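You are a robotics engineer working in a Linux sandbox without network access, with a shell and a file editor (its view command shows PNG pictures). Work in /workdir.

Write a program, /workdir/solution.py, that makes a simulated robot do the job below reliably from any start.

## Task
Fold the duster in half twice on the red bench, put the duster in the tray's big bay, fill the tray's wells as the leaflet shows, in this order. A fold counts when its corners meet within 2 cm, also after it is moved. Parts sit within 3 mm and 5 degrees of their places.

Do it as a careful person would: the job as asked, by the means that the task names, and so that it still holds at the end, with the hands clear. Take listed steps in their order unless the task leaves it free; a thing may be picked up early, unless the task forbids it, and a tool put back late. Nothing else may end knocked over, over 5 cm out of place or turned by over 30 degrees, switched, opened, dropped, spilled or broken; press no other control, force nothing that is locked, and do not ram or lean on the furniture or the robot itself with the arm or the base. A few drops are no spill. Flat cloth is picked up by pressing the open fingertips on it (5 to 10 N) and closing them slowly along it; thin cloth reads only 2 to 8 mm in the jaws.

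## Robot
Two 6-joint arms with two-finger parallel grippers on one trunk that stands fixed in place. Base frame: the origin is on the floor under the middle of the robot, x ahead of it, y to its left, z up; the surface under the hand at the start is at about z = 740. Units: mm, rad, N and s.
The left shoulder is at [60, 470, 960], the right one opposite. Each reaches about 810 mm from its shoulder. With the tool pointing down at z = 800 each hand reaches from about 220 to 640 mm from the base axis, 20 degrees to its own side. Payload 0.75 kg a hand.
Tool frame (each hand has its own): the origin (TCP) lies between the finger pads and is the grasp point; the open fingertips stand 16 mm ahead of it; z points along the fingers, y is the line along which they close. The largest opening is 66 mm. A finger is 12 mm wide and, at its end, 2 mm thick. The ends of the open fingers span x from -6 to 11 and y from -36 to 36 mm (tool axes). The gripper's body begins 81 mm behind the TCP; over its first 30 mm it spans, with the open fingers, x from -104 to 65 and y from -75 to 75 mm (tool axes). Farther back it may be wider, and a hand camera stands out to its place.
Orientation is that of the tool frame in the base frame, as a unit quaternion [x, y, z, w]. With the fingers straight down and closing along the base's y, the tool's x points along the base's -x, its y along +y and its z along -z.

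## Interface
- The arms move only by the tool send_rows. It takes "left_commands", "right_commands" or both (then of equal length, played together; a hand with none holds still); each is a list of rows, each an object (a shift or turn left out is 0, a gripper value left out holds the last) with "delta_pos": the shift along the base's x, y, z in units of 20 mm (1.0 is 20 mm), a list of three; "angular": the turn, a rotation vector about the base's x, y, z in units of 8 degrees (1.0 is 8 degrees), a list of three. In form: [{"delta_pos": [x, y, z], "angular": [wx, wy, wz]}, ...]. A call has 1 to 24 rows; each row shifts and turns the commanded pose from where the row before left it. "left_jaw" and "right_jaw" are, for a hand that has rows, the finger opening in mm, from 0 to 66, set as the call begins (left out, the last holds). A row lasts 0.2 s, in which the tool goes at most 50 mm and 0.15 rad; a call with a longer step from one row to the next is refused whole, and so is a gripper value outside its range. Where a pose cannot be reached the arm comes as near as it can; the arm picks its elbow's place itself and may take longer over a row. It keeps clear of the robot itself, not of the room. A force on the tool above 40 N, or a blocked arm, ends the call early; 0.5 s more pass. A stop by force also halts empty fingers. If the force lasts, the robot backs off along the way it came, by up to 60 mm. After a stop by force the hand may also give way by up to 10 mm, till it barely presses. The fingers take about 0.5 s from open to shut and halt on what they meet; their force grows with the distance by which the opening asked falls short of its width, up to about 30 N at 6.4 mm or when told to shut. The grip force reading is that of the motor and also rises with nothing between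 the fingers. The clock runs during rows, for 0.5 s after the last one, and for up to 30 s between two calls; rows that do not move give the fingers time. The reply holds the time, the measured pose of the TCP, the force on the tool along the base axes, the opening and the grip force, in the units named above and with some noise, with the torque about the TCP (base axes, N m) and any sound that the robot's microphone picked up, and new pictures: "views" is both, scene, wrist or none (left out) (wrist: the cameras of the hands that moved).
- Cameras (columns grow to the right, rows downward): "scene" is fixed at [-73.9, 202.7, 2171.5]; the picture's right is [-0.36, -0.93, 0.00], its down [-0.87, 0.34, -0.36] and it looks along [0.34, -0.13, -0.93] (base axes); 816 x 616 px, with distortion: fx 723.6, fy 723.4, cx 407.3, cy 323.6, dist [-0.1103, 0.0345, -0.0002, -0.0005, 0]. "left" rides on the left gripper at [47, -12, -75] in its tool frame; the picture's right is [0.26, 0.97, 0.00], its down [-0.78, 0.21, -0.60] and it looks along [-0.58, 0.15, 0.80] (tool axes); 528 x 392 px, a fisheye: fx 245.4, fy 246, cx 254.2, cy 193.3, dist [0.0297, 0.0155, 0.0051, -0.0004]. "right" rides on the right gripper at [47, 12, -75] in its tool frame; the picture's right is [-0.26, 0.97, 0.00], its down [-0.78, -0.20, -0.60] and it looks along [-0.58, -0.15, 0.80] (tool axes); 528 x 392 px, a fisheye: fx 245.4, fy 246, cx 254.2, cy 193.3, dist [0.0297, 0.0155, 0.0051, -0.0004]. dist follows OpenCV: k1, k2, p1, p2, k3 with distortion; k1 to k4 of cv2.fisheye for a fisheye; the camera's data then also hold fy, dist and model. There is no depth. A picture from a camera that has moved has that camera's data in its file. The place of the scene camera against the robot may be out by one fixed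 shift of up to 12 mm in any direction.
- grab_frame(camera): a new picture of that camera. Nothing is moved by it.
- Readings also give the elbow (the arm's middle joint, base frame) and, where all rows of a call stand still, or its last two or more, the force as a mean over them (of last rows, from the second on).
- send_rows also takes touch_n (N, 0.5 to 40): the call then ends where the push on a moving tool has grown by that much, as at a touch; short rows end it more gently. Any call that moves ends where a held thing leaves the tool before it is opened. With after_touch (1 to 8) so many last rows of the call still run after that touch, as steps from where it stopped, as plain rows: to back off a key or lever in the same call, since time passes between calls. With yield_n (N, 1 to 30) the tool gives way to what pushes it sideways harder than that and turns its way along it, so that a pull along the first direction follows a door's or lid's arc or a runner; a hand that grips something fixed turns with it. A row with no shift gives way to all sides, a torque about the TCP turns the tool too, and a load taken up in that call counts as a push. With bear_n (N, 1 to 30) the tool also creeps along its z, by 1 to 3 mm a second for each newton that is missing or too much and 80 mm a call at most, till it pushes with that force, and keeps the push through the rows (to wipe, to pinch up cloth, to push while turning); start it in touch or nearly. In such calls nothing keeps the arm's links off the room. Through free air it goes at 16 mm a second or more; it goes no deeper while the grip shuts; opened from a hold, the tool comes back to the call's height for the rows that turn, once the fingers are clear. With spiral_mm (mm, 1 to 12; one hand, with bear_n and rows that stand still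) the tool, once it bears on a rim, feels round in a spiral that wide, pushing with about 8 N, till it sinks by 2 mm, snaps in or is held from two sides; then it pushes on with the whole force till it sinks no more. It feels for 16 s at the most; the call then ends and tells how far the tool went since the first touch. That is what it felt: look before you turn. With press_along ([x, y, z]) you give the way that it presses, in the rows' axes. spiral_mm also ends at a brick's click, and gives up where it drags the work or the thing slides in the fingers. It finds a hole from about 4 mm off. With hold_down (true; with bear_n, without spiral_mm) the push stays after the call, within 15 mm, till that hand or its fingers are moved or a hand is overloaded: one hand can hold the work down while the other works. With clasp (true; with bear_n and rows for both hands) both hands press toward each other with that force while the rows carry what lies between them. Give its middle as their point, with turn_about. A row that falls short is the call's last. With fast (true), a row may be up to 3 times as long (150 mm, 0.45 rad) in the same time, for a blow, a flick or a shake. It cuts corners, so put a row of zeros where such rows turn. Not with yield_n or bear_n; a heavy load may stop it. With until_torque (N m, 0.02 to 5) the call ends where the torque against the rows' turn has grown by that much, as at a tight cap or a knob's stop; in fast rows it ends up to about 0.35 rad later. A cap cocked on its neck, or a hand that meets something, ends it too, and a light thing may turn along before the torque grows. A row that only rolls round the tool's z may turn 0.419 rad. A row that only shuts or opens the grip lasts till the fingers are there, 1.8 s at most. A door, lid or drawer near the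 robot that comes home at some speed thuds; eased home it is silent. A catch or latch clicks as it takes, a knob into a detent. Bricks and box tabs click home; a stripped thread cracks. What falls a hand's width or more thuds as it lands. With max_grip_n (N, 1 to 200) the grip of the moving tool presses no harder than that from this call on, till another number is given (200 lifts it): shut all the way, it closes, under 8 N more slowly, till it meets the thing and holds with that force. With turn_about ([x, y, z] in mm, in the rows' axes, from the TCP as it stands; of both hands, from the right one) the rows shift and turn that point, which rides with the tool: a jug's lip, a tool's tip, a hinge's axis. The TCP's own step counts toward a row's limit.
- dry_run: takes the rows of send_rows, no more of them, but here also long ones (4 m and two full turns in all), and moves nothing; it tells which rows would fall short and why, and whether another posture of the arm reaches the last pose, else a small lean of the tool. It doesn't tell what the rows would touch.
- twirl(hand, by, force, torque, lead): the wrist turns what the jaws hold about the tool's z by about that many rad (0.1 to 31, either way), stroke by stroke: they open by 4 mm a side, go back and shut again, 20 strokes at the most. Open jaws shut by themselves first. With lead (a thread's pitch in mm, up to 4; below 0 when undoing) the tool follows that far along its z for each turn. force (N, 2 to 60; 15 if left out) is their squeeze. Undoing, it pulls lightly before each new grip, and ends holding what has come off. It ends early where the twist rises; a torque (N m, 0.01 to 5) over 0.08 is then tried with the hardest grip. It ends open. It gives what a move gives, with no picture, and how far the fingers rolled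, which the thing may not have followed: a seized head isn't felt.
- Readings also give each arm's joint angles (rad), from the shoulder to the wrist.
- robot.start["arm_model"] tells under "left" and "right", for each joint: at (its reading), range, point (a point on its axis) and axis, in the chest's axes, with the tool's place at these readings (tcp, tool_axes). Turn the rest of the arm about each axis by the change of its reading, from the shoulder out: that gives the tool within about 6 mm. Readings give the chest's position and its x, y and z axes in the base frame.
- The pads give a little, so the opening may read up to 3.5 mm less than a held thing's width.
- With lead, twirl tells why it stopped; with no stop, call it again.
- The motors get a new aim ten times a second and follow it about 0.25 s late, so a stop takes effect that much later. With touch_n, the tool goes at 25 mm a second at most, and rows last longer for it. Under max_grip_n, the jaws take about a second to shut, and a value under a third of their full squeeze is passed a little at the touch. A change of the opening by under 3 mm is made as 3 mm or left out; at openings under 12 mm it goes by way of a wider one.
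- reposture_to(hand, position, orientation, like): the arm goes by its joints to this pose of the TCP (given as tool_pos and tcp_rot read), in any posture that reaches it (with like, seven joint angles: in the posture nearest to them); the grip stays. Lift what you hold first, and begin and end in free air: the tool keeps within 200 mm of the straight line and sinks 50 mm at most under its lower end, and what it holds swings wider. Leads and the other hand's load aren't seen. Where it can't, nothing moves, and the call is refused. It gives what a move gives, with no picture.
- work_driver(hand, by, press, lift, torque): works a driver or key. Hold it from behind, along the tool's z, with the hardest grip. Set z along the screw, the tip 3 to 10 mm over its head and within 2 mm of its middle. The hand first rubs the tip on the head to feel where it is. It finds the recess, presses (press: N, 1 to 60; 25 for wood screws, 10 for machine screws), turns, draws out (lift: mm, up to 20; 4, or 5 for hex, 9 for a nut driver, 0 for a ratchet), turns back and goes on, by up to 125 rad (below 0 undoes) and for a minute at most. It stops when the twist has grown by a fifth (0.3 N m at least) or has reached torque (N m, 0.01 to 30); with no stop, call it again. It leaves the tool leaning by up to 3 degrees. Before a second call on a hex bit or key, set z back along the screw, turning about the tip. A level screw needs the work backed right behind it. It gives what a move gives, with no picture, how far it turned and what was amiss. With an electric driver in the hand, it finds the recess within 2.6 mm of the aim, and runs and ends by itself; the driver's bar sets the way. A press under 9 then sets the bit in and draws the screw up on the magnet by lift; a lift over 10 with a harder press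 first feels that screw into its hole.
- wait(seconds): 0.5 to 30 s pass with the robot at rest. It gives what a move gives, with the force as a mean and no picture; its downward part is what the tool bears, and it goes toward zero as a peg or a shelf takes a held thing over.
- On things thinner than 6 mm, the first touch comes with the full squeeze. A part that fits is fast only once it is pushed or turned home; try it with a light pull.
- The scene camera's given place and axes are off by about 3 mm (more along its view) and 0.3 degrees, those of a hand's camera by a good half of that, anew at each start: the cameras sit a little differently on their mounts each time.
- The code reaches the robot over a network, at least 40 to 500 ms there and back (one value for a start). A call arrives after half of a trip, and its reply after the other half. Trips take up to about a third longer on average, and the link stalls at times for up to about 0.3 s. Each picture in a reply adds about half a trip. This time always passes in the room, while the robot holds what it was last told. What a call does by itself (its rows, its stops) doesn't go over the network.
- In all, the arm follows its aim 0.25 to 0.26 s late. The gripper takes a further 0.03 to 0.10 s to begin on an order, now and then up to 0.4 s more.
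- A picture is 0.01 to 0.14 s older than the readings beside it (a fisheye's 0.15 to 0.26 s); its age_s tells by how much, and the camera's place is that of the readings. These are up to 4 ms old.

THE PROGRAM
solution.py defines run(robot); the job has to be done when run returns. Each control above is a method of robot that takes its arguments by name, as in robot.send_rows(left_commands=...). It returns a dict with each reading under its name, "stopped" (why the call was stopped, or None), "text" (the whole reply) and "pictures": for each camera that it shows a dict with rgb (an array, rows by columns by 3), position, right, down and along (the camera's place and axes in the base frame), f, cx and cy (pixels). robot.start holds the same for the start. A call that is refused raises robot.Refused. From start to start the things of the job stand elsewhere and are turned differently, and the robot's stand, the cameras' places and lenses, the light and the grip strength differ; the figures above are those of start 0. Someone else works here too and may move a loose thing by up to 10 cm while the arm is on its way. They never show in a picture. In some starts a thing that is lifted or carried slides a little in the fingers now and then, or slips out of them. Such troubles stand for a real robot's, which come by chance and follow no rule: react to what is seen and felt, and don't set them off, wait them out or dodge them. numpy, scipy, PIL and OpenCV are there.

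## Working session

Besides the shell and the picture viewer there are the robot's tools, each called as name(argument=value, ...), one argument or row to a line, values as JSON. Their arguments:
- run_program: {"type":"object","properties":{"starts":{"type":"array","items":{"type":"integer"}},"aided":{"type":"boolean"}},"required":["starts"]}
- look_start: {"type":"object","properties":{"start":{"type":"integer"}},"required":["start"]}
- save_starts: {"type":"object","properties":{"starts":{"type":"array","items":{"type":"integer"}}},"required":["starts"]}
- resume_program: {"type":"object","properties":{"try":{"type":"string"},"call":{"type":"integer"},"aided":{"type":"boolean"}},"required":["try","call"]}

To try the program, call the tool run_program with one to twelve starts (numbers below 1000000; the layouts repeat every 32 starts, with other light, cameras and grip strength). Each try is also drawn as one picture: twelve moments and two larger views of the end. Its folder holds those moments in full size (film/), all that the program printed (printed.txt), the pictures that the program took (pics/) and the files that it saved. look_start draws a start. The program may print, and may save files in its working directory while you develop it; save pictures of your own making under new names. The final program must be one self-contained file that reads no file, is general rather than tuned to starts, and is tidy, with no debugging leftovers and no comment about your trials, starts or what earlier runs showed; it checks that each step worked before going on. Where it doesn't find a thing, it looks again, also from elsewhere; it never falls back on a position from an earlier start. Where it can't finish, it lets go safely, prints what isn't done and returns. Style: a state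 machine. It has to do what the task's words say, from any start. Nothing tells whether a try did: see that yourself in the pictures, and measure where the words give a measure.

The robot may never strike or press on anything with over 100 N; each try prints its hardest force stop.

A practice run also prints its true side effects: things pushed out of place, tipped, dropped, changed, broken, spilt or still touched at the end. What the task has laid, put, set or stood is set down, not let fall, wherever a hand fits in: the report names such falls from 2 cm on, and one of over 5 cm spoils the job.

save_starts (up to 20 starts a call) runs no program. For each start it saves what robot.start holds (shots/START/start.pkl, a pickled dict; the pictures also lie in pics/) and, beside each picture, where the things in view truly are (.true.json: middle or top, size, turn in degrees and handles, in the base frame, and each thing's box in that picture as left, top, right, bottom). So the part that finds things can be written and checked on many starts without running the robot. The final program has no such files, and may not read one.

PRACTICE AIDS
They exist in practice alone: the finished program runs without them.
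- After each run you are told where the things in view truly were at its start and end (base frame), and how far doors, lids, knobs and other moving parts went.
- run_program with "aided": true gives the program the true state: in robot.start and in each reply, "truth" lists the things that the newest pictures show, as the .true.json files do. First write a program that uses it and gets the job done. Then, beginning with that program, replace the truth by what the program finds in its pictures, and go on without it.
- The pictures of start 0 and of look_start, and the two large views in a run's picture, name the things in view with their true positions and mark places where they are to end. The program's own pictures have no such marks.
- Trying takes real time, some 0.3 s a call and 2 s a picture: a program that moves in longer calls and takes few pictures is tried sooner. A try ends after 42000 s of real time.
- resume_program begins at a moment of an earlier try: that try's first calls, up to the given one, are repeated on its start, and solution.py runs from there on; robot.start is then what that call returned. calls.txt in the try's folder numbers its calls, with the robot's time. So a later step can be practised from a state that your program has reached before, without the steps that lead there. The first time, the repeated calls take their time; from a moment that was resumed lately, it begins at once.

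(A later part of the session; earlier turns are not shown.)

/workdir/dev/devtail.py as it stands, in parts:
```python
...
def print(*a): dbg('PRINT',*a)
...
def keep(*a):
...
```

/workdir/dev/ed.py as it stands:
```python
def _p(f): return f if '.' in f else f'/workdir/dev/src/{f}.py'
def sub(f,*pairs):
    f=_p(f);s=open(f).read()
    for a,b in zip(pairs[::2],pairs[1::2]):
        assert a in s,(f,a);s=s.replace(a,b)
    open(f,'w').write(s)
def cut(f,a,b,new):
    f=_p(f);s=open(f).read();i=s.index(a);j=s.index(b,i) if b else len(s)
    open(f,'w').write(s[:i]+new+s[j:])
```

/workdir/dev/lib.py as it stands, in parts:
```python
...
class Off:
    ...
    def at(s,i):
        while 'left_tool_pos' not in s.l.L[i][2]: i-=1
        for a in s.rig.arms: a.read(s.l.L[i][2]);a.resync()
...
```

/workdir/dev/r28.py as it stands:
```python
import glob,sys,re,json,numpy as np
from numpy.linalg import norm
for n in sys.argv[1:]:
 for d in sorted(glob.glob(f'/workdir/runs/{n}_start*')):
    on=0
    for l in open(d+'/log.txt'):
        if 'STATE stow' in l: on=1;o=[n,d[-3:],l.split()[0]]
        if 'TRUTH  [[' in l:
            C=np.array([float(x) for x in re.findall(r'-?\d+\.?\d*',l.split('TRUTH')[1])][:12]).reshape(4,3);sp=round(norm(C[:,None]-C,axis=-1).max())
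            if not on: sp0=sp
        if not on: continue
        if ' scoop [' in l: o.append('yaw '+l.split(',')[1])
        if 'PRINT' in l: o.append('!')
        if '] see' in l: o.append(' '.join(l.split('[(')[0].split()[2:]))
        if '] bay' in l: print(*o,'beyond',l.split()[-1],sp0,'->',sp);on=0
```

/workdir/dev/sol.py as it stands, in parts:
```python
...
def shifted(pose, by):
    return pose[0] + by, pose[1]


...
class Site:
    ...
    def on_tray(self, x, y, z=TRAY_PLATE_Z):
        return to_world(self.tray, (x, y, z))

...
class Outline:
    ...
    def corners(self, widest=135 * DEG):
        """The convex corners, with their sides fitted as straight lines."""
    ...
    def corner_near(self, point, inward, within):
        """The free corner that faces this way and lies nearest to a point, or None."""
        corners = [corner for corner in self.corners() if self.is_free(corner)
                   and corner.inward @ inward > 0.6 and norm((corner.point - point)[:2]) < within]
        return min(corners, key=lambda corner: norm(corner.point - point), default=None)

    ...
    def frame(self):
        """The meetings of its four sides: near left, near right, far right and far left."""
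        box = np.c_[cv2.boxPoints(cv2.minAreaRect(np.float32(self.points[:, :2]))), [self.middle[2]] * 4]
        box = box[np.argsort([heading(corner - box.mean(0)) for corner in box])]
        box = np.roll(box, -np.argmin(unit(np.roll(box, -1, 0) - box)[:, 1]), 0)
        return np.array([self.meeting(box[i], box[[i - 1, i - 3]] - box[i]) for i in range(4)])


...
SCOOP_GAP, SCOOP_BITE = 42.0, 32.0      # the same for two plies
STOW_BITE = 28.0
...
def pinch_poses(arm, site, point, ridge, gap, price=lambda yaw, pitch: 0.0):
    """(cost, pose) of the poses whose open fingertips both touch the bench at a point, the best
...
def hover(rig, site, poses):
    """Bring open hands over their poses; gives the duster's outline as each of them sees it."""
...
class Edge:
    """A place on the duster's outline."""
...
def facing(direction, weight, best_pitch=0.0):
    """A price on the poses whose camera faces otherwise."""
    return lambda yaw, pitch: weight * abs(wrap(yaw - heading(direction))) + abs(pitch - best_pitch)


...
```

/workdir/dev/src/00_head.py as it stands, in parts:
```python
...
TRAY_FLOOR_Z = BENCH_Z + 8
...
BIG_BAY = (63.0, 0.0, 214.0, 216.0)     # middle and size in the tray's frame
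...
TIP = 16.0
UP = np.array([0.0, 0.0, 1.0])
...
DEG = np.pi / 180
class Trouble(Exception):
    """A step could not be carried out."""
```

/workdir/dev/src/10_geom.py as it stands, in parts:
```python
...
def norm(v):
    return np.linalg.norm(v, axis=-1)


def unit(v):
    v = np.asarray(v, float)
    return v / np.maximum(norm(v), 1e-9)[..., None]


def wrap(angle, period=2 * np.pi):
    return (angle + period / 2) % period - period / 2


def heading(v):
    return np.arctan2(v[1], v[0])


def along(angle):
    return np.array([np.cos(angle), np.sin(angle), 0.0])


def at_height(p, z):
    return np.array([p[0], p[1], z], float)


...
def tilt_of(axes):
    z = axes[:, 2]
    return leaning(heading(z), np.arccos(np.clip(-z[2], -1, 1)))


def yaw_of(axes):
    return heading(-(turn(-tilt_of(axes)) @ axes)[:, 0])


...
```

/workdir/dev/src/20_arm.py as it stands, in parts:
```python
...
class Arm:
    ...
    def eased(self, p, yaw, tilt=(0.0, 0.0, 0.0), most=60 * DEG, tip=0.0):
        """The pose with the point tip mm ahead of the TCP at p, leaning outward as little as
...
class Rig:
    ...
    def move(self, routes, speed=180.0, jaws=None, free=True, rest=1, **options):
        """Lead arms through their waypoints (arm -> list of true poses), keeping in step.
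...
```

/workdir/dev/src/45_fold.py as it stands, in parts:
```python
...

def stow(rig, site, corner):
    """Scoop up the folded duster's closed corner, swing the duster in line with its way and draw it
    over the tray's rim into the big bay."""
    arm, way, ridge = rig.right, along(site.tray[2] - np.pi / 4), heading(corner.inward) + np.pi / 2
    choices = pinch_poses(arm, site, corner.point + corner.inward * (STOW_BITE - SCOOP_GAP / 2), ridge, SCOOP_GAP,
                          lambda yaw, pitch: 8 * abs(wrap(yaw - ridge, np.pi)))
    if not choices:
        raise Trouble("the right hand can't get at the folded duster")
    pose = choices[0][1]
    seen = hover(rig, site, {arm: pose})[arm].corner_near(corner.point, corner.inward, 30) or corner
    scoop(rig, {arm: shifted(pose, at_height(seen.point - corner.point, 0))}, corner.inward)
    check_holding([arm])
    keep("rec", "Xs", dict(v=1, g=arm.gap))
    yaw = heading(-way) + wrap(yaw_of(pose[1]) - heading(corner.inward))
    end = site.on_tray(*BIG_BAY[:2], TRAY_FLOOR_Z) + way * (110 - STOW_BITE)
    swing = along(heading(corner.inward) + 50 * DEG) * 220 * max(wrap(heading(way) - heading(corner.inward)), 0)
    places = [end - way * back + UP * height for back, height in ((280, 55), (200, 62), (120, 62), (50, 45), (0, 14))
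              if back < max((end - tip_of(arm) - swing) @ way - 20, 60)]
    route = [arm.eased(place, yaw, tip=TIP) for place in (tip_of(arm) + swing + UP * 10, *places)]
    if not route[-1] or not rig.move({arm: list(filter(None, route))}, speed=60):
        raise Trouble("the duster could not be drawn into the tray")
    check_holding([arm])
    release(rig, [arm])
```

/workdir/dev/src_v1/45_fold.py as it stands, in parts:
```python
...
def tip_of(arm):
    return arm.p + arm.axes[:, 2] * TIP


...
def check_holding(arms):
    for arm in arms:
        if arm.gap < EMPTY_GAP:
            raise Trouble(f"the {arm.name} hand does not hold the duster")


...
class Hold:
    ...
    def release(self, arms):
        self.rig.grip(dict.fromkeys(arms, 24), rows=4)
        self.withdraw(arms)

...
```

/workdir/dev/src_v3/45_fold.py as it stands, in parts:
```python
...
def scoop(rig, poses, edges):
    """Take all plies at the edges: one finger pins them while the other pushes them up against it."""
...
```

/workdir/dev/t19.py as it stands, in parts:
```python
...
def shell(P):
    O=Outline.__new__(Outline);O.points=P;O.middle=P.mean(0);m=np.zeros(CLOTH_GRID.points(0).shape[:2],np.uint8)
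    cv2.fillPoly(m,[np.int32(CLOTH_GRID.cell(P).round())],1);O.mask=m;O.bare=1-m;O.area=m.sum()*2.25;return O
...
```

```bash
cd /workdir/dev; cat devtail.py; cat t19.py; cat t21.py; grep -n "def \|^class " src/20_arm.py src/30_world.py; ls ../runs 2>/dev/null | tail -5; ls ..
```

```text
# ---- development only
import pickle as _pk, traceback as _tb, time as _time, base64 as _b64, zlib as _zl
_LOG=[];_TXT=open('log.txt','w');_STATE=[]
def dbg(*a):
    with np.printoptions(precision=1,suppress=True,linewidth=200):
        _TXT.write('[%d] '%(len(_LOG)-1)+' '.join(('%.2f'%x if isinstance(x,(float,np.floating)) else str(x)) for x in a)+'\n');_TXT.flush()
_print=print
def print(*a): dbg('PRINT',*a)
def _pack(r):
    r=dict(r);r.pop('text',None)
    r['pictures']={k:{**p,'rgb':cv2.imencode('.png',np.ascontiguousarray(p['rgb']))[1]} for k,p in r.get('pictures',{}).items()}
    return r
class _Rec:
    n=0;tt=0
    def __init__(s,robot):
        _Rec.me=s;s._r=robot;s.start=robot.start
        for c in ('left','right','scene'):
            if c not in s.start['pictures']: s.start['pictures'][c]=robot.grab_frame(camera=c)['pictures'][c];_Rec.n+=1
        s.Refused=robot.Refused;_LOG.append(('start',{},_pack(robot.start)));s.truth={};s._t(robot.start)
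    def _t(s,r):
        t=r.get('truth') or []
        for x in (t['things'] if isinstance(t,dict) else t): s.truth[x['name']]=x
    def __getattr__(s,n):
        def f(**k):
            r=getattr(s._r,n)(**k);_LOG.append((n,k,_pack(r)));s._t(r);s.last=r;s.tt=r.get('t',s.tt);_Rec.n+=1
            for l in r['text'].split('\n'):
                if l and not l.startswith(('t:','left_','right_','chest','picture','truth','taken')) and 'joints allow' not in l and 'stops so far' not in l: dbg('   >>',l[:250])
            return r
        return f
def _wrap(main):
    def run(robot):
        try: main(_Rec(robot))
        except Exception: dbg(_tb.format_exc());_print(_tb.format_exc()[-100:])
        pics=[p for l in _LOG for p in l[2]['pictures'].values()]
        for k in range(0,len(pics),40):
            _pk.dump([p['rgb'] for p in pics[k:k+40]],open('pics%d.pkl'%(k//40),'wb'))
        for k,p in enumerate(pics): p['rgb']=k
        _pk.dump((_LOG,_STATE),open('log.pkl','wb'))
    return run
def keep(*a):
    if a[0]=='rec': return rec(a[1],**a[2])
    if a[0] in('outline','truth'):
        d=_Rec.me.truth.get('duster');C=None
        if d:
            C=np.array(d['own_corners']);D=norm(C[:,None]-C)[np.triu_indices(4,1)]
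            dbg('   TRUTH',a[1] if a[0]=='truth' else '',C.astype(int).tolist(),d.get('lies_open'),D[D<70].round(),{k:v for k,v in d.items() if k not in('name','centre','corners','top_z','own_corners','lies_open','box')} or '')
        if a[0]=='outline': a=('outline',a[1].points,[(k.point,k.angle) for k in a[1].corners()],C)
    if a[0]=='off' and a[1] in _Rec.me.truth:
        T=_Rec.me.truth;t=T['wooden kit tray'];dbg('   TOFF',np.array(T[a[1]]['centre'])-t['centre']-rot_z((t['yaw']+90)*DEG)@[*WELLS[a[1]][:2],-8+SHAPES[a[1]].height/2],a[2],t['yaw'],T[a[1]]['tilt'])
    if a[0]=='state': dbg('STATE',*a[1:],'call',_Rec.n,'t',round(getattr(_Rec.me,'tt',0)))
    if a[0]=='part' and a[1] in _Rec.me.truth: t=_Rec.me.truth[a[1]];dbg('   TRUTH',t['centre'],t.get('yaw'),t.get('tilt'))
    _STATE.append((len(_LOG)-1,_Rec.n)+a)
def restore(rig,c):
    rig.scene_error=np.array(c[2])
    for a,e in zip(rig.arms,c[3:]): a.error=np.array(e);a.resync()
    return Site(np.array(c[0]),np.array(c[1]))
import json as _js
def TC(): return np.array(_Rec.me.truth['duster']['own_corners']) if 'duster' in _Rec.me.truth else np.zeros((4,3))
def rec(tag,**k): dbg('REC',_js.dumps(dict(tag=tag,C=TC().round(1).tolist(),**{a:(np.round(b,1).tolist() if isinstance(b,np.ndarray) else b) for a,b in k.items()})))
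import sys,re,glob
from lib import *
import sol
from sol import *
def shell(P):
    O=Outline.__new__(Outline);O.points=P;O.middle=P.mean(0);m=np.zeros(CLOTH_GRID.points(0).shape[:2],np.uint8)
    cv2.fillPoly(m,[np.int32(CLOTH_GRID.cell(P).round())],1);O.mask=m;O.bare=1-m;O.area=m.sum()*2.25;return O
num=lambda s:[float(x) for x in re.findall(r'-?\d+\.?\d*',s)]
cases=[]
for run in ('058','059'):
 for d in sorted(glob.glob(f'/workdir/runs/{run}_start*')):
    st=d.split('start')[-1]
    for l in open(d+'/log.txt'):
        if l[0]!='[': continue
        i=int(l[1:l.index(']')]);t=l[l.index(']')+1:].strip()
        if t.startswith('first grip'): n=0
        if t.startswith('nearest'): n+=1;p=np.array(num(t)[:3])
        if t.startswith('PRINT shake') and 'get at' in t: cases.append((run,st,i,n,p,'left' if 'left' in t else 'right'))
if __name__=='__main__':
 for run,st,i,n,p,h in cases:
    try:o=Off(run,st)
    except FileNotFoundError: continue
    o.at(i);arm=getattr(o.rig,h);other=o.rig.other(arm)
    O=shell([s for s in o.l.S if s[2]=='outline' and s[0]<=i][-1][3]);c=min(O.corners(170*DEG),key=lambda c:norm(c.point-p))
    ch=corner_poses(arm,o.site,c,CORNER_GAP)
    def best(op): return max([min(apart({arm:shifted(q,UP*r),other:op},OPEN) for r in(0,50,100)) for _,q in ch],default=-99)
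    t=tip_of(other);alt=[]
    for dv in ([0,0,-90],[40,0,-90],[0,60*other.side,-80],[30,90*other.side,-60]):
        q=other.eased(t+dv,yaw_of(other.axes),most=80*DEG,tip=TIP)
        alt.append((round(best(q)),round(room(q,10,o.site.blocks()))) if q and n==1 else None)
    print(run,st,i,n,h,'lane',round(o.site.lane),p[:2].round(),'in',round(heading(c.inward)/DEG),'holder',t.round(),round(yaw_of(other.axes)/DEG),round(norm(tilt_of(other.axes))/DEG),'poses',len(ch),'apart',round(best(other.aim)),alt)
from t16 import *
from sol import *
def es(image,length,w=(1.6,4)):
    n=int(2.5*length);y, x = np.mgrid[-n:n+1, -n:n+1];responses = []
    for angle in np.arange(0, 180, 7.5) * DEG:
        u, v = x * np.cos(angle) + y * np.sin(angle), y * np.cos(angle) - x * np.sin(angle)
        narrow, wide = (u * np.exp(-(u / width) ** 2 / 2 - (v / length) ** 2 / 2) for width in w)
        responses.append(abs(cv2.filter2D(image, -1, narrow / (u * narrow).sum() - wide / (u * wide).sum())))
    return np.max(responses, 0)
for d in sorted(R,key=lambda d:-d['sp']):
    if d['view'] is None or not(d['sp']>45 or d['miss']<16.5): continue
    view,site,F=d['view'],d['site'],d['F'];ways=unit(F[[3,1]]-F[0]);step=.5
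    marks = np.arange(-20, 180, step)
    points = F[0] + marks[:, None, None] * ways[0] + marks[:, None] * ways[1]
    cloth = largest_patch(view.sample(cloth_pixels(view, site)[0] & view.clear, points))
    g=view.sample(np.log(balanced(view)[..., :2].mean(-1) + 5), points, cv2.INTER_CUBIC)
    o=[]
    for k,length,er in ((1,5.5,30),(2,5.5,30),(4,5.5,30),(4,5.5,36),(2,14,36),(3,10,36),(4,8,40)):
        gs=cv2.resize(g,(400//k,400//k),interpolation=cv2.INTER_AREA);e=cv2.resize(es(gs,length),(400,400))
        inner=cv2.erode(np.uint8(cloth), disc(er*2))>0
        o.append(e[inner].max(initial=0)*1000)
    print(d['run'],d['st'],'sp%3.0f'%d['sp'],np.round(o).astype(int))
src/20_arm.py:11:class Arm:
src/20_arm.py:18:    def __init__(self, name, start):
src/20_arm.py:35:    def read(self, reply):
src/20_arm.py:43:    def resync(self):
src/20_arm.py:51:    def chain(self, q):
src/20_arm.py:60:    def solve(self, p, axes):
src/20_arm.py:72:    def slack(self, p, axes):
src/20_arm.py:79:    def stretch(self, p, axes):
src/20_arm.py:82:    def reaches(self, p, axes):
src/20_arm.py:85:    def offset(self, p, axes, q, change):
src/20_arm.py:89:    def give(self, q, lever):
src/20_arm.py:97:    def sag(self, q):
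src/20_arm.py:103:    def true_pose(self, p, axes, q, error=None):
src/20_arm.py:109:    def as_read(self, p, axes):
src/20_arm.py:118:    def locate(self, view, error=None):
src/20_arm.py:127:    def view(self, picture):
src/20_arm.py:134:    def bearing(self, p):
src/20_arm.py:137:    def eased(self, p, yaw, tilt=(0.0, 0.0, 0.0), most=60 * DEG, tip=0.0):
src/20_arm.py:146:    def gazing(self, p, target, below=22 * DEG):
src/20_arm.py:156:    def rest(self):
src/20_arm.py:159:    def spell(self, p, axes):
src/20_arm.py:164:    def way(self, start, end, count):
src/20_arm.py:175:    def row_to(self, p, axes):
src/20_arm.py:185:class Rig:
src/20_arm.py:188:    def __init__(self, robot):
src/20_arm.py:196:    def other(self, arm):
src/20_arm.py:199:    def take(self, reply):
src/20_arm.py:205:    def send(self, rows, jaws=None, **options):
src/20_arm.py:222:    def move(self, routes, speed=180.0, jaws=None, free=True, rest=1, **options):
src/20_arm.py:245:    def settle(self, poses, within=1.5, tries=3):
src/20_arm.py:255:    def grip(self, jaws, rows=3, **options):
src/20_arm.py:258:    def look(self, arm):
src/20_arm.py:261:    def scene_view(self, picture):
src/20_arm.py:266:    def overview(self):
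src/30_world.py:6:def hues(rgb):
src/30_world.py:12:def is_bench(rgb):
src/30_world.py:17:def is_wood(rgb):
src/30_world.py:22:def camera_gain(picture):
src/30_world.py:31:def balanced(view):
src/30_world.py:43:def line_edge(a, b, normal, count, trim):
src/30_world.py:51:def rectangle_edges(x, y, length, width, z, count, trim, outward=1):
src/30_world.py:58:def circle_edges(x, y, diameter, z, count):
src/30_world.py:63:def well_edges(count):
src/30_world.py:74:def snap(view, image, edges, reach, least):
src/30_world.py:100:def improve(blocks, x, mean, spread, scale, steps=1):
src/30_world.py:118:class Grid:
src/30_world.py:121:    def __init__(self, xs, ys, step):
src/30_world.py:125:    def points(self, z):
src/30_world.py:128:    def cell(self, points):
src/30_world.py:132:    def place(self, cells):
src/30_world.py:136:def match_shape(grid, evidence, shape, radius, yaws):
src/30_world.py:150:def outside_by(points, x, y, *size):
src/30_world.py:157:def colour_evidence(views, points, test):
src/30_world.py:165:def find_bench(views):
src/30_world.py:166:    def shape(p):
src/30_world.py:176:def find_tray(views):
src/30_world.py:178:    def shape(p):
src/30_world.py:190:def edge_images(view):
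src/30_world.py:197:def landmark_residuals(view, images, bench, tray, reach):
src/30_world.py:199:    def behind(edges, place):
src/30_world.py:202:    def match(edges, place, image, least):
src/30_world.py:217:    def residuals(view, bench, tray):
src/30_world.py:226:def calibrate(rig, scene, hand_views, bench, tray):
059_start185
059_start186
059_start187
059_start188
059_start189
dev
pics
runs
shots
solution.py
start0
tmp
```

```bash
cd /workdir/dev; sed -n '/def eased/,/def chain/p' src/20_arm.py | head -60; python3 r28.py 059 | tail -40
```

```text
    def eased(self, p, yaw, tilt=(0.0, 0.0, 0.0), most=60 * DEG, tip=0.0):
        """The pose with the point tip mm ahead of the TCP at p, leaning outward as little as
        it must beyond the given tilt; None where it is out of reach."""
        for lean in np.arange(0, most + 1e-6, 2.5 * DEG):
            axes = attitude(yaw, tilt + leaning(self.bearing(p), lean))
            if self.reaches(p - axes[:, 2] * tip, axes):
                return p - axes[:, 2] * tip, axes
        return None

    def gazing(self, p, target, below=22 * DEG):
        """A pose at p whose camera has the target this far off the fingers' direction."""
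        sight = np.asarray(target, float) - p
        slope = np.arctan2(norm(sight[:2]) + 47, 75 - sight[2])
        poses = (self.eased(np.array(p, float), heading(sight),
                            leaning(heading(sight), (slope - below) * share))
                 for share in (1, 0.8, 0.6, 0.4, 0))
        return next(filter(None, poses), None)

    @property
    def rest(self):
        return np.array([270.0, self.side * 490.0, 1010.0]), attitude(0)

    def spell(self, p, axes):
        """A pose as seven numbers that can be blended without passing the wrist's end."""
        bearing = self.bearing(p)
        return np.r_[p, bearing + wrap(yaw_of(axes) - bearing), tilt_of(axes)]

    def way(self, start, end, count):
        """Poses from start to end: straight, or by the joints where that would flip the wrist."""
        marks = np.linspace(self.spell(*start), self.spell(*end), count + 1)[1:]
        poses = [(mark[:3], attitude(mark[3], mark[4:])) for mark in marks]
        least = min(self.slack(*start), self.slack(*end), 0) - 0.06
        if all(self.slack(*pose) > least for pose in poses[::2]):
            return poses
        dbg("by joints", self.name, start[0], end[0])
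        joints = np.linspace(self.as_read(*start)[2], self.as_read(*end)[2], count + 1)[1:]
        return [self.true_pose(*self.chain(q)[2::2], q) for q in joints]

    def row_to(self, p, axes):
        """The row that brings the tool to a true pose, allowing for sag and friction."""
        read_p, read_axes, q = self.as_read(p, axes)
        self.lag = np.clip(self.lag + 12 * (q - self.aim_joints), -JOINT_FRICTION, JOINT_FRICTION)
        command = self.offset(read_p, read_axes, q, self.sag(q) + self.lag)
        row = np.r_[command[0] - self.command[0], turn_of(command[1] @ self.command[1].T)]
        self.aim, self.aim_joints, self.command = (p, axes), q, command
        return row


class Rig:
    """Moves the arms between true poses and takes pictures."""

    def __init__(self, robot):
        self.robot = robot
        self.left, self.right = (Arm(name, robot.start) for name in HANDS)
        self.arms = self.left, self.right
        self.scene_error = np.zeros(6)
        self.scene_gain = camera_gain(robot.start["pictures"]["scene"])
        self.halt = None

    def other(self, arm):
059 178 [901] yaw  38 0.27 [164.7 175.3] beyond -9.18 21 -> 19
059 179 [601] yaw  48 ! 0.06 [ 93.8 154.1] beyond 214.05 24 -> 26
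059 179 [825] yaw  38 0.25 [163.1 173.2] beyond -9.44 19 -> 19
059 180 [587] yaw  -155 0.16 [134.2 173.4] beyond 6.19 26 -> 44
059 181 [837] yaw  35 0.26 [168.9 172.1] beyond -12.42 16 -> 17
059 182 [197] yaw  -161 0.19 [139.3 198.7] beyond 7.03 43 -> 55
059 183 [734] yaw  -145 0.16 [147.5 180.6] beyond -4.78 23 -> 26
059 184 [284] yaw  -156 0.18 [147.6 176.9] beyond 6.58 34 -> 62
059 186 [664] yaw  39 0.26 [160.6 166.5] beyond -19.34 15 -> 15
059 188 [458] yaw  48 ! 0.21 [154.8 164.3] beyond 316.20 23 -> 26
```

```bash
cd /workdir/dev; cat > t22.py <<'E'
from t19 import *
for run,st,i in (('059','178',901),('059','179',601),('059','179',825),('059','180',587),('059','181',837),('059','182',197),('059','183',734),('059','184',284),('059','186',664),('059','188',458)):
    o=Off(run,st);o.at(i);arm=o.rig.right;site=o.site
    j=max(s[0] for s in o.l.S if s[2]=='state' and s[3]=='stow' and s[0]<=i)
    O=shell([s for s in o.l.S if s[2]=='outline' and s[0]<=j][-1][3]);F=O.frame()
    c=Edge(max(O.corners(), key=lambda corner: corner.point @ [1, -1, 0]).point,unit(F[0]-F[2]))
    out=[]
    for sg in(-1,1):
        ridge=heading(c.inward)+sg*np.pi/2
        ch=pinch_poses(arm, site, c.point + c.inward * (STOW_BITE - SCOOP_GAP / 2), ridge, SCOOP_GAP,lambda yaw, pitch: 8 * abs(wrap(yaw - ridge)))
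        out.append([(round(k,2),round(yaw_of(p[1])/DEG),round(norm(tilt_of(p[1]))/DEG)) for k,p in ch[:2]])
    print(st,c.point.round(),round(heading(c.inward)/DEG),np.round(site.tray[:2]),round(site.tray[2]/DEG),out)
E
python3 t22.py
```

```text
178 [434. -59. 742.] 128 [ 512. -358.] 0 [[(np.float64(0.0), 38, 0), (np.float64(0.06), 38, 7)], [(np.float64(0.18), -142, 21), (np.float64(0.34), -142, 28)]]
179 [483.  -9. 742.] 139 [ 474. -404.] 0 [[(np.float64(0.18), 49, 21), (np.float64(0.24), 49, 28)], [(np.float64(1.95), -143, 21), (np.float64(1.95), -119, 21)]]
179 [453. -57. 742.] 128 [ 474. -404.] 0 [[(np.float64(0.0), 38, 0), (np.float64(0.06), 38, 7)], [(np.float64(0.18), -142, 21), (np.float64(0.24), -142, 28)]]
180 [422. -49. 742.] 116 [ 469. -305.] 0 [[(np.float64(0.0), 26, 0), (np.float64(0.06), 26, 7)], [(np.float64(0.0), -154, 0), (np.float64(0.06), -154, 7)]]
181 [461. -58. 742.] 126 [ 519. -359.] -1 [[(np.float64(0.06), 36, 7), (np.float64(0.1), 36, 0)], [(np.float64(0.18), -144, 21), (np.float64(0.24), -144, 28)]]
182 [436.  10. 742.] 110 [ 468. -254.] 0 [[(np.float64(0.12), 20, 14), (np.float64(0.18), 20, 21)], [(np.float64(0.12), -160, 14), (np.float64(0.18), -160, 21)]]
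183 [427. -69. 742.] 125 [ 518. -309.] -1 [[(np.float64(0.0), 35, 0), (np.float64(0.06), 35, 7)], [(np.float64(0.0), -145, 0), (np.float64(0.06), -145, 7)]]
184 [413.  -9. 742.] 115 [ 463. -297.] 0 [[(np.float64(0.06), 25, 7), (np.float64(0.12), 25, 14)], [(np.float64(0.06), -155, 7), (np.float64(0.12), -155, 14)]]
186 [450. -67. 742.] 129 [ 469. -308.] 0 [[(np.float64(0.0), 39, 0), (np.float64(0.06), 39, 7)], [(np.float64(0.18), -141, 21), (np.float64(0.2), -141, 14)]]
188 [473. -24. 742.] 139 [ 470. -308.] 0 [[(np.float64(0.12), 49, 14), (np.float64(0.18), 49, 21)], [(np.float64(1.89), -143, 14), (np.float64(1.95), -119, 21)]]
```

```bash
cd /workdir/dev; rm -rf src_v11; cp -r src src_v11; cat > e2.py <<'E'
from ed import *
cut('45_fold','def stow(rig',None,'''def stow(rig, site, corner):
    """Scoop up the folded duster's closed corner and draw it over the tray's rim into the big bay."""
    arm, way, ridge = rig.right, along(site.tray[2] - np.pi / 4), heading(corner.inward) - np.pi / 2
    choices = pinch_poses(arm, site, corner.point + corner.inward * (STOW_BITE - SCOOP_GAP / 2), ridge, SCOOP_GAP,
                          facing(along(ridge), 8))
    if not choices:
        raise Trouble("the right hand can't get at the folded duster")
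    pose = choices[0][1]
    seen = hover(rig, site, {arm: pose})[arm].corner_near(corner.point, corner.inward, 30) or corner
    scoop(rig, {arm: shifted(pose, at_height(seen.point - corner.point, 0))}, corner.inward)
    check_holding([arm])
    keep("rec", "Xs", dict(v=1, g=arm.gap))
    yaw = heading(-way) + wrap(yaw_of(pose[1]) - heading(corner.inward))
    end = site.on_tray(*BIG_BAY[:2], TRAY_FLOOR_Z) + way * (110 - STOW_BITE)
    places = [end - way * back + UP * height for back, height in ((280, 55), (200, 62), (120, 62), (50, 45), (0, 14))
              if back < max((end - tip_of(arm)) @ way - 20, 60)]
    route = [arm.eased(place, yaw, tip=TIP) for place in (tip_of(arm) + UP * 10, *places)]
    if not route[-1] or not rig.move({arm: list(filter(None, route))}, speed=60):
        raise Trouble("the duster could not be drawn into the tray")
    check_holding([arm])
    release(rig, [arm])
''')
E
python3 e2.py; diff <(sed -n '/^def stow/,$p' src_v10/45_fold.py) <(sed -n '/^def stow/,$p' src/45_fold.py); python3 t19.py | cut -c1-260; python3 r12.py 59 | cut -c1-420 | head -80
```

```text
3c3
<     arm, way, ridge = rig.right, along(site.tray[2] - np.pi / 4), heading(corner.inward) + np.pi / 2
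---
>     arm, way, ridge = rig.right, along(site.tray[2] - np.pi / 4), heading(corner.inward) - np.pi / 2
5c5
<                           lambda yaw, pitch: 8 * abs(wrap(yaw - ridge, np.pi)))
---
>                           facing(along(ridge), 8))
15,17c15,17
<     route = [arm.eased(end - way * back + UP * height, yaw, tip=TIP)
<              for back, height in ((280, 55), (200, 62), (120, 62), (50, 45), (0, 14))
<              if back < max((end - tip_of(arm)) @ way - 20, 60)]
---
>     places = [end - way * back + UP * height for back, height in ((280, 55), (200, 62), (120, 62), (50, 45), (0, 14))
>               if back < max((end - tip_of(arm)) @ way - 20, 60)]
>     route = [arm.eased(place, yaw, tip=TIP) for place in (tip_of(arm) + UP * 10, *places)]
058 166 207 1 left lane 45 [488. -67.] in 15 holder [588. -38. 893.] -19 26 poses 6 apart -18 [(-20, 33), (-11, 24), (-2, 26), (32, 17)]
058 166 233 1 right lane 45 [502.  67.] in 5 holder [587. 100. 893.] -95 16 poses 2 apart -13 [(-13, 96), (0, 93), (-4, 107), (15, 141)]
058 166 663 2 left lane 45 [432. -44.] in 23 holder [531. -70. 798.] 90 9 poses 42 apart -5 [None, None, None, None]
058 168 303 1 left lane 45 [428. -43.] in -6 holder [587. -35. 892.] 31 29 poses 33 apart 18 [(16, 49), (34, 42), (35, 39), (74, 28)]
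058 168 349 2 right lane 45 [415. 137.] in -38 holder [531. 191. 796.] -90 0 poses 1 apart 11 [None, None, None, None]
058 169 166 1 left lane 45 [512. -58.] in -21 holder [657. -38. 892.] 2 41 poses 1 apart -10 [(-10, 70), None, (5, 78), (44, 66)]
058 169 315 2 right lane 45 [422. 196.] in -37 holder [597. 202. 796.] -89 4 poses 0 apart -99 [None, None, None, None]
058 170 507 2 right lane 45 [448.  98.] in -7 holder [534. 174. 795.] -90 0 poses 5 apart 10 [None, None, None, None]
058 172 435 1 left lane 45 [446. -61.] in 9 holder [589. -38. 893.] -60 26 poses 16 apart 2 [(3, 57), (20, 34), (28, 58), (67, 33)]
058 177 381 2 right lane 45 [420. 141.] in -17 holder [533. 221. 793.] -90 0 poses 0 apart -99 [None, None, None, None]
059 178 557 2 right lane 45 [374. 186.] in -52 holder [541. 190. 794.] -90 1 poses 0 apart -99 [None, None, None, None]
059 179 172 1 left lane 45 [360. -79.] in 6 holder [589. -39. 891.] -169 28 poses 52 apart 13 [(22, 64), (46, 52), (47, 67), (87, 52)]
059 179 197 1 left lane 45 [413. -85.] in 10 holder [587. -39. 888.] -72 28 poses 17 apart 12 [(12, 59), (29, 41), (38, 65), (76, 41)]
059 179 657 2 left lane 45 [441. -64.] in 28 holder [531. -92. 799.] 90 5 poses 29 apart -8 [None, None, None, None]
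059 181 309 1 left lane 45 [465. -50.] in -6 holder [608. -40. 890.] -53 31 poses 19 apart 2 [(1, 83), (20, 65), (32, 75), (71, 64)]
059 181 366 1 left lane 45 [471.  -1.] in -18 holder [610. -37. 893.] 0 31 poses 40 apart 16 [(13, 81), (40, 66), (50, 64), (87, 59)]
059 181 406 1 left lane 45 [462. -43.] in 33 holder [610. -35. 896.] 51 31 poses 31 apart 5 [(6, 89), (32, 67), (40, 77), (79, 70)]
059 182 241 1 left lane 45 [495. -26.] in 2 holder [586. -38. 892.] -9 26 poses 20 apart -10 [(-12, 35), (3, 23), (15, 24), (51, 22)]
059 182 266 1 left lane 45 [663. -80.] in -10 holder [584. -38. 890.] 17 26 poses 0 apart -99 [(-99, 38), (-99, 35), (-99, 29), (-99, 20)]
059 182 292 1 left lane 45 [636. -99.] in 23 holder [587. -38. 882.] 26 26 poses 0 apart -99 [(-99, 44), (-99, 37), (-99, 24), (-99, 19)]
059 182 318 1 left lane 45 [580. -70.] in 9 holder [590. -37. 889.] 34 26 poses 0 apart -99 [(-99, 49), (-99, 40), (-99, 34), (-99, 25)]
059 182 374 1 left lane 45 [580. -29.] in -58 holder [586. -36. 889.] -1 25 poses 0 apart -99 [(-99, 42), (-99, 24), (-99, 23), (-99, 21)]
059 184 337 1 left lane 45 [474.  -2.] in -28 holder [588. -37. 892.] 131 26 poses 42 apart -10 [(-16, 58), (-14, 34), (-12, 58), (14, 33)]
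059 185 289 1 left lane 45 [428. -86.] in 38 holder [587. -36. 893.] 43 26 poses 15 apart 16 [(8, 56), (24, 38), (27, 41), (64, 30)]
059 185 470 2 right lane 45 [442. 153.] in -6 holder [533. 232. 794.] -90 0 poses 0 apart -99 [None, None, None, None]
059 185 509 2 left lane 45 [436. -47.] in 15 holder [535. -49. 800.] 90 13 poses 33 apart -15 [None, None, None, None]
059 185 617 1 left lane 45 [470.   7.] in -12 holder [586. -35. 892.] 51 26 poses 48 apart 1 [(0, 59), (26, 37), (39, 51), (78, 38)]
059 186 131 2 right lane 45 [423. 200.] in -51 holder [533. 173. 796.] -90 2 poses 0 apart -99 [None, None, None, None]
059 187 333 2 right lane 45 [434. 161.] in -26 holder [533. 228. 794.] -90 1 poses 0 apart -99 [None, None, None, None]
059 188 540 1 right lane 45 [424. 139.] in -29 holder [588. 101. 891.] 7 16 poses 0 apart -99 [(-99, 75), (-99, 59), (-99, 73), (-99, 100)]
059 188 565 1 left lane 45 [525. -30.] in -8 holder [587. -38. 885.] 17 26 poses 6 apart -18 [(-19, 44), (-18, 35), (-7, 24), (28, 21)]
059 189 374 2 right lane 45 [428. 162.] in -46 holder [533. 227. 795.] -90 0 poses 0 apart -99 [None, None, None, None]
059 189 397 1 left lane 45 [585.  47.] in -45 holder [589. -36. 891.] 88 26 poses 8 apart -6 [(-12, 52), (-13, 34), (-4, 59), (20, 38)]
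178 PsKr1!r12wsK!sKsssssssK!sKssr1sssr12wT(1797) !
179 PsK!sK!sK!sKsr!r!sr1s!s!s!sKr12wT(1156) !K!sK!sKr!r12wT(1595) !
180 PsKr12!sr12wK!s!s!s!s!K!sKr12wT(1237) !
181 PsKr12wK!sK!sK!sK!sK!sKr12!sr12!ssKr1sr12wT(1602) !
182 PsK!sKr12wT(464) K!sK!sK!sK!sK!sK!sK!sKr1!r1ssKsr12!!
183 PsKr12wKsKr12wKr12wKr12wT(1466) !
184 PsKsr12wT(592) K!sK!sKr1!r12w!
185 PsKsr12wK!sKr12wK!sK!sKsK!sK!sK!
186 PsK!sKr12wK!sKsKs!s!s!s!s!s!s!s!Kr12wT(1400) !
187 PCPsKr12wK!s!s!s!s!Kr12wK!sKr12w!
188 PsKsr12wKsKsr12wT(942) !KsK!sK!sKsKr1ssK!
189 PsKr12!ssKsK!sK!sKr1sr12wKr12!sK!
17 shake_out: the left hand can't get at the duster's corner
15 spread: the duster's edge is not where it should be
12 Not done: the duster is not folded and in the big bay; the beeswax tin is not in its well;
9 shake_out: the right hand does not hold the duster
6 shake_out: the right hand can't get at the duster's corner
3 ready_hem: the hands have no room to smooth the duster
3 spread: the duster is not where it was
2 stow: the duster could not be drawn into the tray
2 shake_out: the left hand does not hold the duster
2 fold_again: the left hand does not hold both plies fast
2 shake_out: the duster could not be lifted
2 fold_once: the duster's trailing hem did not lie flat
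2 fold_again: the hands have no room to hold the duster there
1 fold_once: the left hand does not hold the duster
1 shake_out: the duster lies out of reach
1 fold_again: the hands can't get at the duster's edges
1 spread: the right hand does not hold the duster
1 fold_again: the left hand does not hold the duster
```

```bash
cd /workdir/dev; sed -n '/^class Site/,/^def survey/p' src/35_survey.py; cat t16.py; cat t17.py | head -40; cat r26.py
```

```text
class Site:
    """Where the bench, the tray and the parts are."""

    def __init__(self, bench, tray):
        self.bench, self.tray = bench, tray
        self.parts = {}
        self.filled = []

    def with_tray(self, place):
        site = copy.copy(self)
        site.tray = place
        return site

    def on_bench(self, x, y, z=BENCH_Z):
        return to_world(self.bench, (x, y, z))

    def on_tray(self, x, y, z=TRAY_PLATE_Z):
        return to_world(self.tray, (x, y, z))

    @property
    def front(self):
        """The x of the bench's near edge."""
        return self.on_bench(-BENCH_SIZE[0] / 2, -self.bench[1])[0]

    @property
    def lane(self):
        """The y at which the duster is worked on: beside the tray, where both hands reach."""
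        return max(45.0, to_world(self.tray, TRAY_OUTER_EDGES[:, 0])[:, 1].max() + DUSTER / 2 + 20)

    @property
    def hem(self):
        """The x at which the duster's near hem is laid: on the bench and clear of the robot."""
        return max(self.front + 25, 312.0)

    @property
    def strip_y(self):
        """Where the once folded duster is laid for both hands to reach its right end."""
        return 200 - 0.4 * self.hem

    def floor(self, p):
        """The height of the surface under a place."""
        p = to_local(self.tray, p)
        if outside_by(p, *BIG_BAY) < 0:
            return TRAY_FLOOR_Z
        return TRAY_PLATE_Z if outside_by(p, 0, 0, *TRAY_SIZE) < 0 else BENCH_Z

    def tray_block(self, x, y, length, width, top):
        return Block((*self.on_tray(x, y)[:2], self.tray[2]), (length, width), top)

    def fixtures(self):
        """The tray, its plate of wells, and the space behind it, where the leaflet slopes back."""
        return [Block(self.tray, TRAY_SIZE, TRAY_RIM_Z, (BIG_BAY, WELL_BAY)),
                self.tray_block(*WELL_BAY, TRAY_PLATE_Z - 3)] + [
            self.tray_block(420 + back, 0, 400, 660, BENCH_Z + top) for back, top in ((0, 100), (25, 190), (50, 285))]

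    def blocks(self, but=None):
        return self.fixtures() + [part.block() for name, part in self.parts.items() if name != but]


def take_views(rig, poses):
    poses = {arm: [pose] for arm, pose in poses.items() if pose is not None}
    if poses:
        rig.move(poses, speed=220, rest=2)
    return [(arm, rig.look(arm)) for arm in poses]


def calibration_tour(rig, site):
    """Pairs of poses, spread over where the hands will work, that face the landmarks."""
    wells, bay = site.on_tray(-110, 0), site.on_tray(30, 0)
    near_left, far_left = site.on_bench(-300, 600), site.on_bench(300, 600)
    middle = site.on_bench(-330, 0)
    left = [((-250, 130, 930), wells), ((-120, 200, 1010), wells), ((-240, 420, 920), near_left),
            ((-80, 480, 920), near_left), ((60, 440, 930), far_left), ((-40, 260, 900), middle),
            ((-290, 300, 900), middle), ((-300, 560, 900), far_left), ((0, 300, 900), far_left)]
    right = [((-150, -110, 880), wells), ((-40, -100, 880), wells), ((-170, 0, 840), wells),
             ((-130, 90, 850), wells), ((-160, 230, 890), wells), ((-30, 250, 900), wells),
             ((20, 60, 870), wells), ((-190, 60, 960), bay), ((-140, 340, 920), bay)]
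    for (a, a_target), (b, b_target) in zip(left, right):
        yield {rig.left: rig.left.gazing(site.on_bench(*a), a_target),
               rig.right: rig.right.gazing(site.on_tray(*b), b_target)}


def survey(rig):
import pickle,sys,time,glob,json
from lib import *
import sol
from sol import unit,norm
D=[d for f in sorted(glob.glob('/workdir/tmp/pk/*.pkl')) for d in pickle.load(open(f,'rb'))]
R=[]
for d in D:
    if d['tag']=='X' and d['a']==0:
        F=d['F'];C=d['C'];W=unit(F[[3,1]]-F[0])
        if d['view'] is not None: m=sol.corner_miss(d['view'],d['site'],F[0],W)
        else:
            m=[json.loads(l[l.index('{'):]).get('miss',-1) for l in open(rundir(d['run'],d['st'])+'/log.txt') if 'REC {"tag": "X"' in l and int(l[1:l.index(']')])>=d['i']];m=m[0] if m else -1
        box=max(cv2.minAreaRect(np.float32(d['ol'][:,:2]))[1])
        L=(C-F[0])@np.r_[W,[[0,0,1]]].T;L=L[np.argsort(L[:,2])]
        d.update(miss=m,box=box,L=L,sp=norm(C[:,None]-C).max(),sp2=norm((C[:,None]-C)[...,:2]).max(),adj=norm(C-np.roll(C,1,0)).max());R.append(d)
if __name__=='__main__':
  for d in sorted(R,key=lambda d:d['miss']):
    if 0<=d['miss']<19: print(d['run'],d['st'],d['i'],'miss %.0f box %.0f sp %.0f adj %.0f 2d %.0f'%(d['miss'],d['box'],d['sp'],d['adj'],d['sp2']),'BAD' if d['sp']>20 else '   ',d['L'].round().astype(int).tolist(),'' if d['view'] else 'nopic')
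from t16 import *
for d in sorted(R,key=lambda d:d['miss']):
    if 0<=d['miss']<19 and d['view'] is not None:
        F=d['F'];W=unit(F[[3,1]]-F[0]);c=sol.CloseLook(d['view'],d['site'],F[0],W)
        L=d['L'];over=L[:2,1].mean()-L[2:,1].min()
        S=norm(np.roll(F,-1,0)-F)
        print(d['run'],d['st'],d['i'],'miss %2.0f box %.0f blunt %4.1f sp %2.0f 2d %2.0f over %3.0f'%(d['miss'],d['box'],c.blunt,d['sp'],d['sp2'],over),'BAD' if d['sp']>20 else '   ',S.round())
from r1 import *
from numpy.linalg import norm
def loc(C):
    return C
R=[];RS=[]
for n in sys.argv[1:]:
  for r in recs(n):
    C=r['C'];t=r['tag']
    if t=='before':
        near=np.argsort(C[:,0])[:2];near=near[np.argsort(-C[near,1])]
        far=sorted([i for i in range(4) if i not in near],key=lambda i:-C[i,1]);o=[far[0],near[0],near[1],far[1]];B=C[o];hem=norm(B[1]-B[2]);i0=r['i']
    if t=='laid' and r['h']==30:
        S=C[o];w=S[0]-S[3];w[2]=0;ln=norm(w);w/=ln;M=np.array([np.cross(w,[0,0,1]),w,[0,0,1]])
        s=dict(id=f"{n} {r['s']}:{i0}",n=n,l=M@(S[1]-S[0]),r=M@(S[2]-S[3]),hem=hem,tail=ln,top=norm(S[1]-S[2]),bz=B[1:3,2]-741);RS.append(s)
    if t=='X':
        X=C[o];F=np.array(r['F']);w=F[0]-F[1];w/=norm(w);M=np.array([np.cross(w,[0,0,1]),w,[0,0,1]])
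        s['X']=(X[1:]-X[0])@M.T;s['sp']=norm(X[:,None]-X,axis=-1).max()
if __name__=='__main__':
 for s in RS:
    if s['n']==sys.argv[-1]: print(s['id'],'hem %.0f tail %.0f top %.0f'%(s['hem'],s['tail'],s['top']),'L',f(s['l']),'R',f(s['r']),*(['->',f(s['X'][0]),'|',f(s['X'][1]),'|',f(s['X'][2]),'=%.0f'%s['sp']] if 'X' in s else []))
 for n in sys.argv[1:]:
    A=np.array([np.r_[s['l'],s['r']] for s in RS if s['n']==n]);m=np.median(A,0);print(n,len(A),'F1',f(m),'sd',f(1.48*np.median(abs(A-m),0)))
    A=np.array([s['X'].ravel() for s in RS if s['n']==n and 'X' in s]);m=np.median(A,0);print(n,len(A),'F2',f(m),'sd',f(1.48*np.median(abs(A-m),0)))
```

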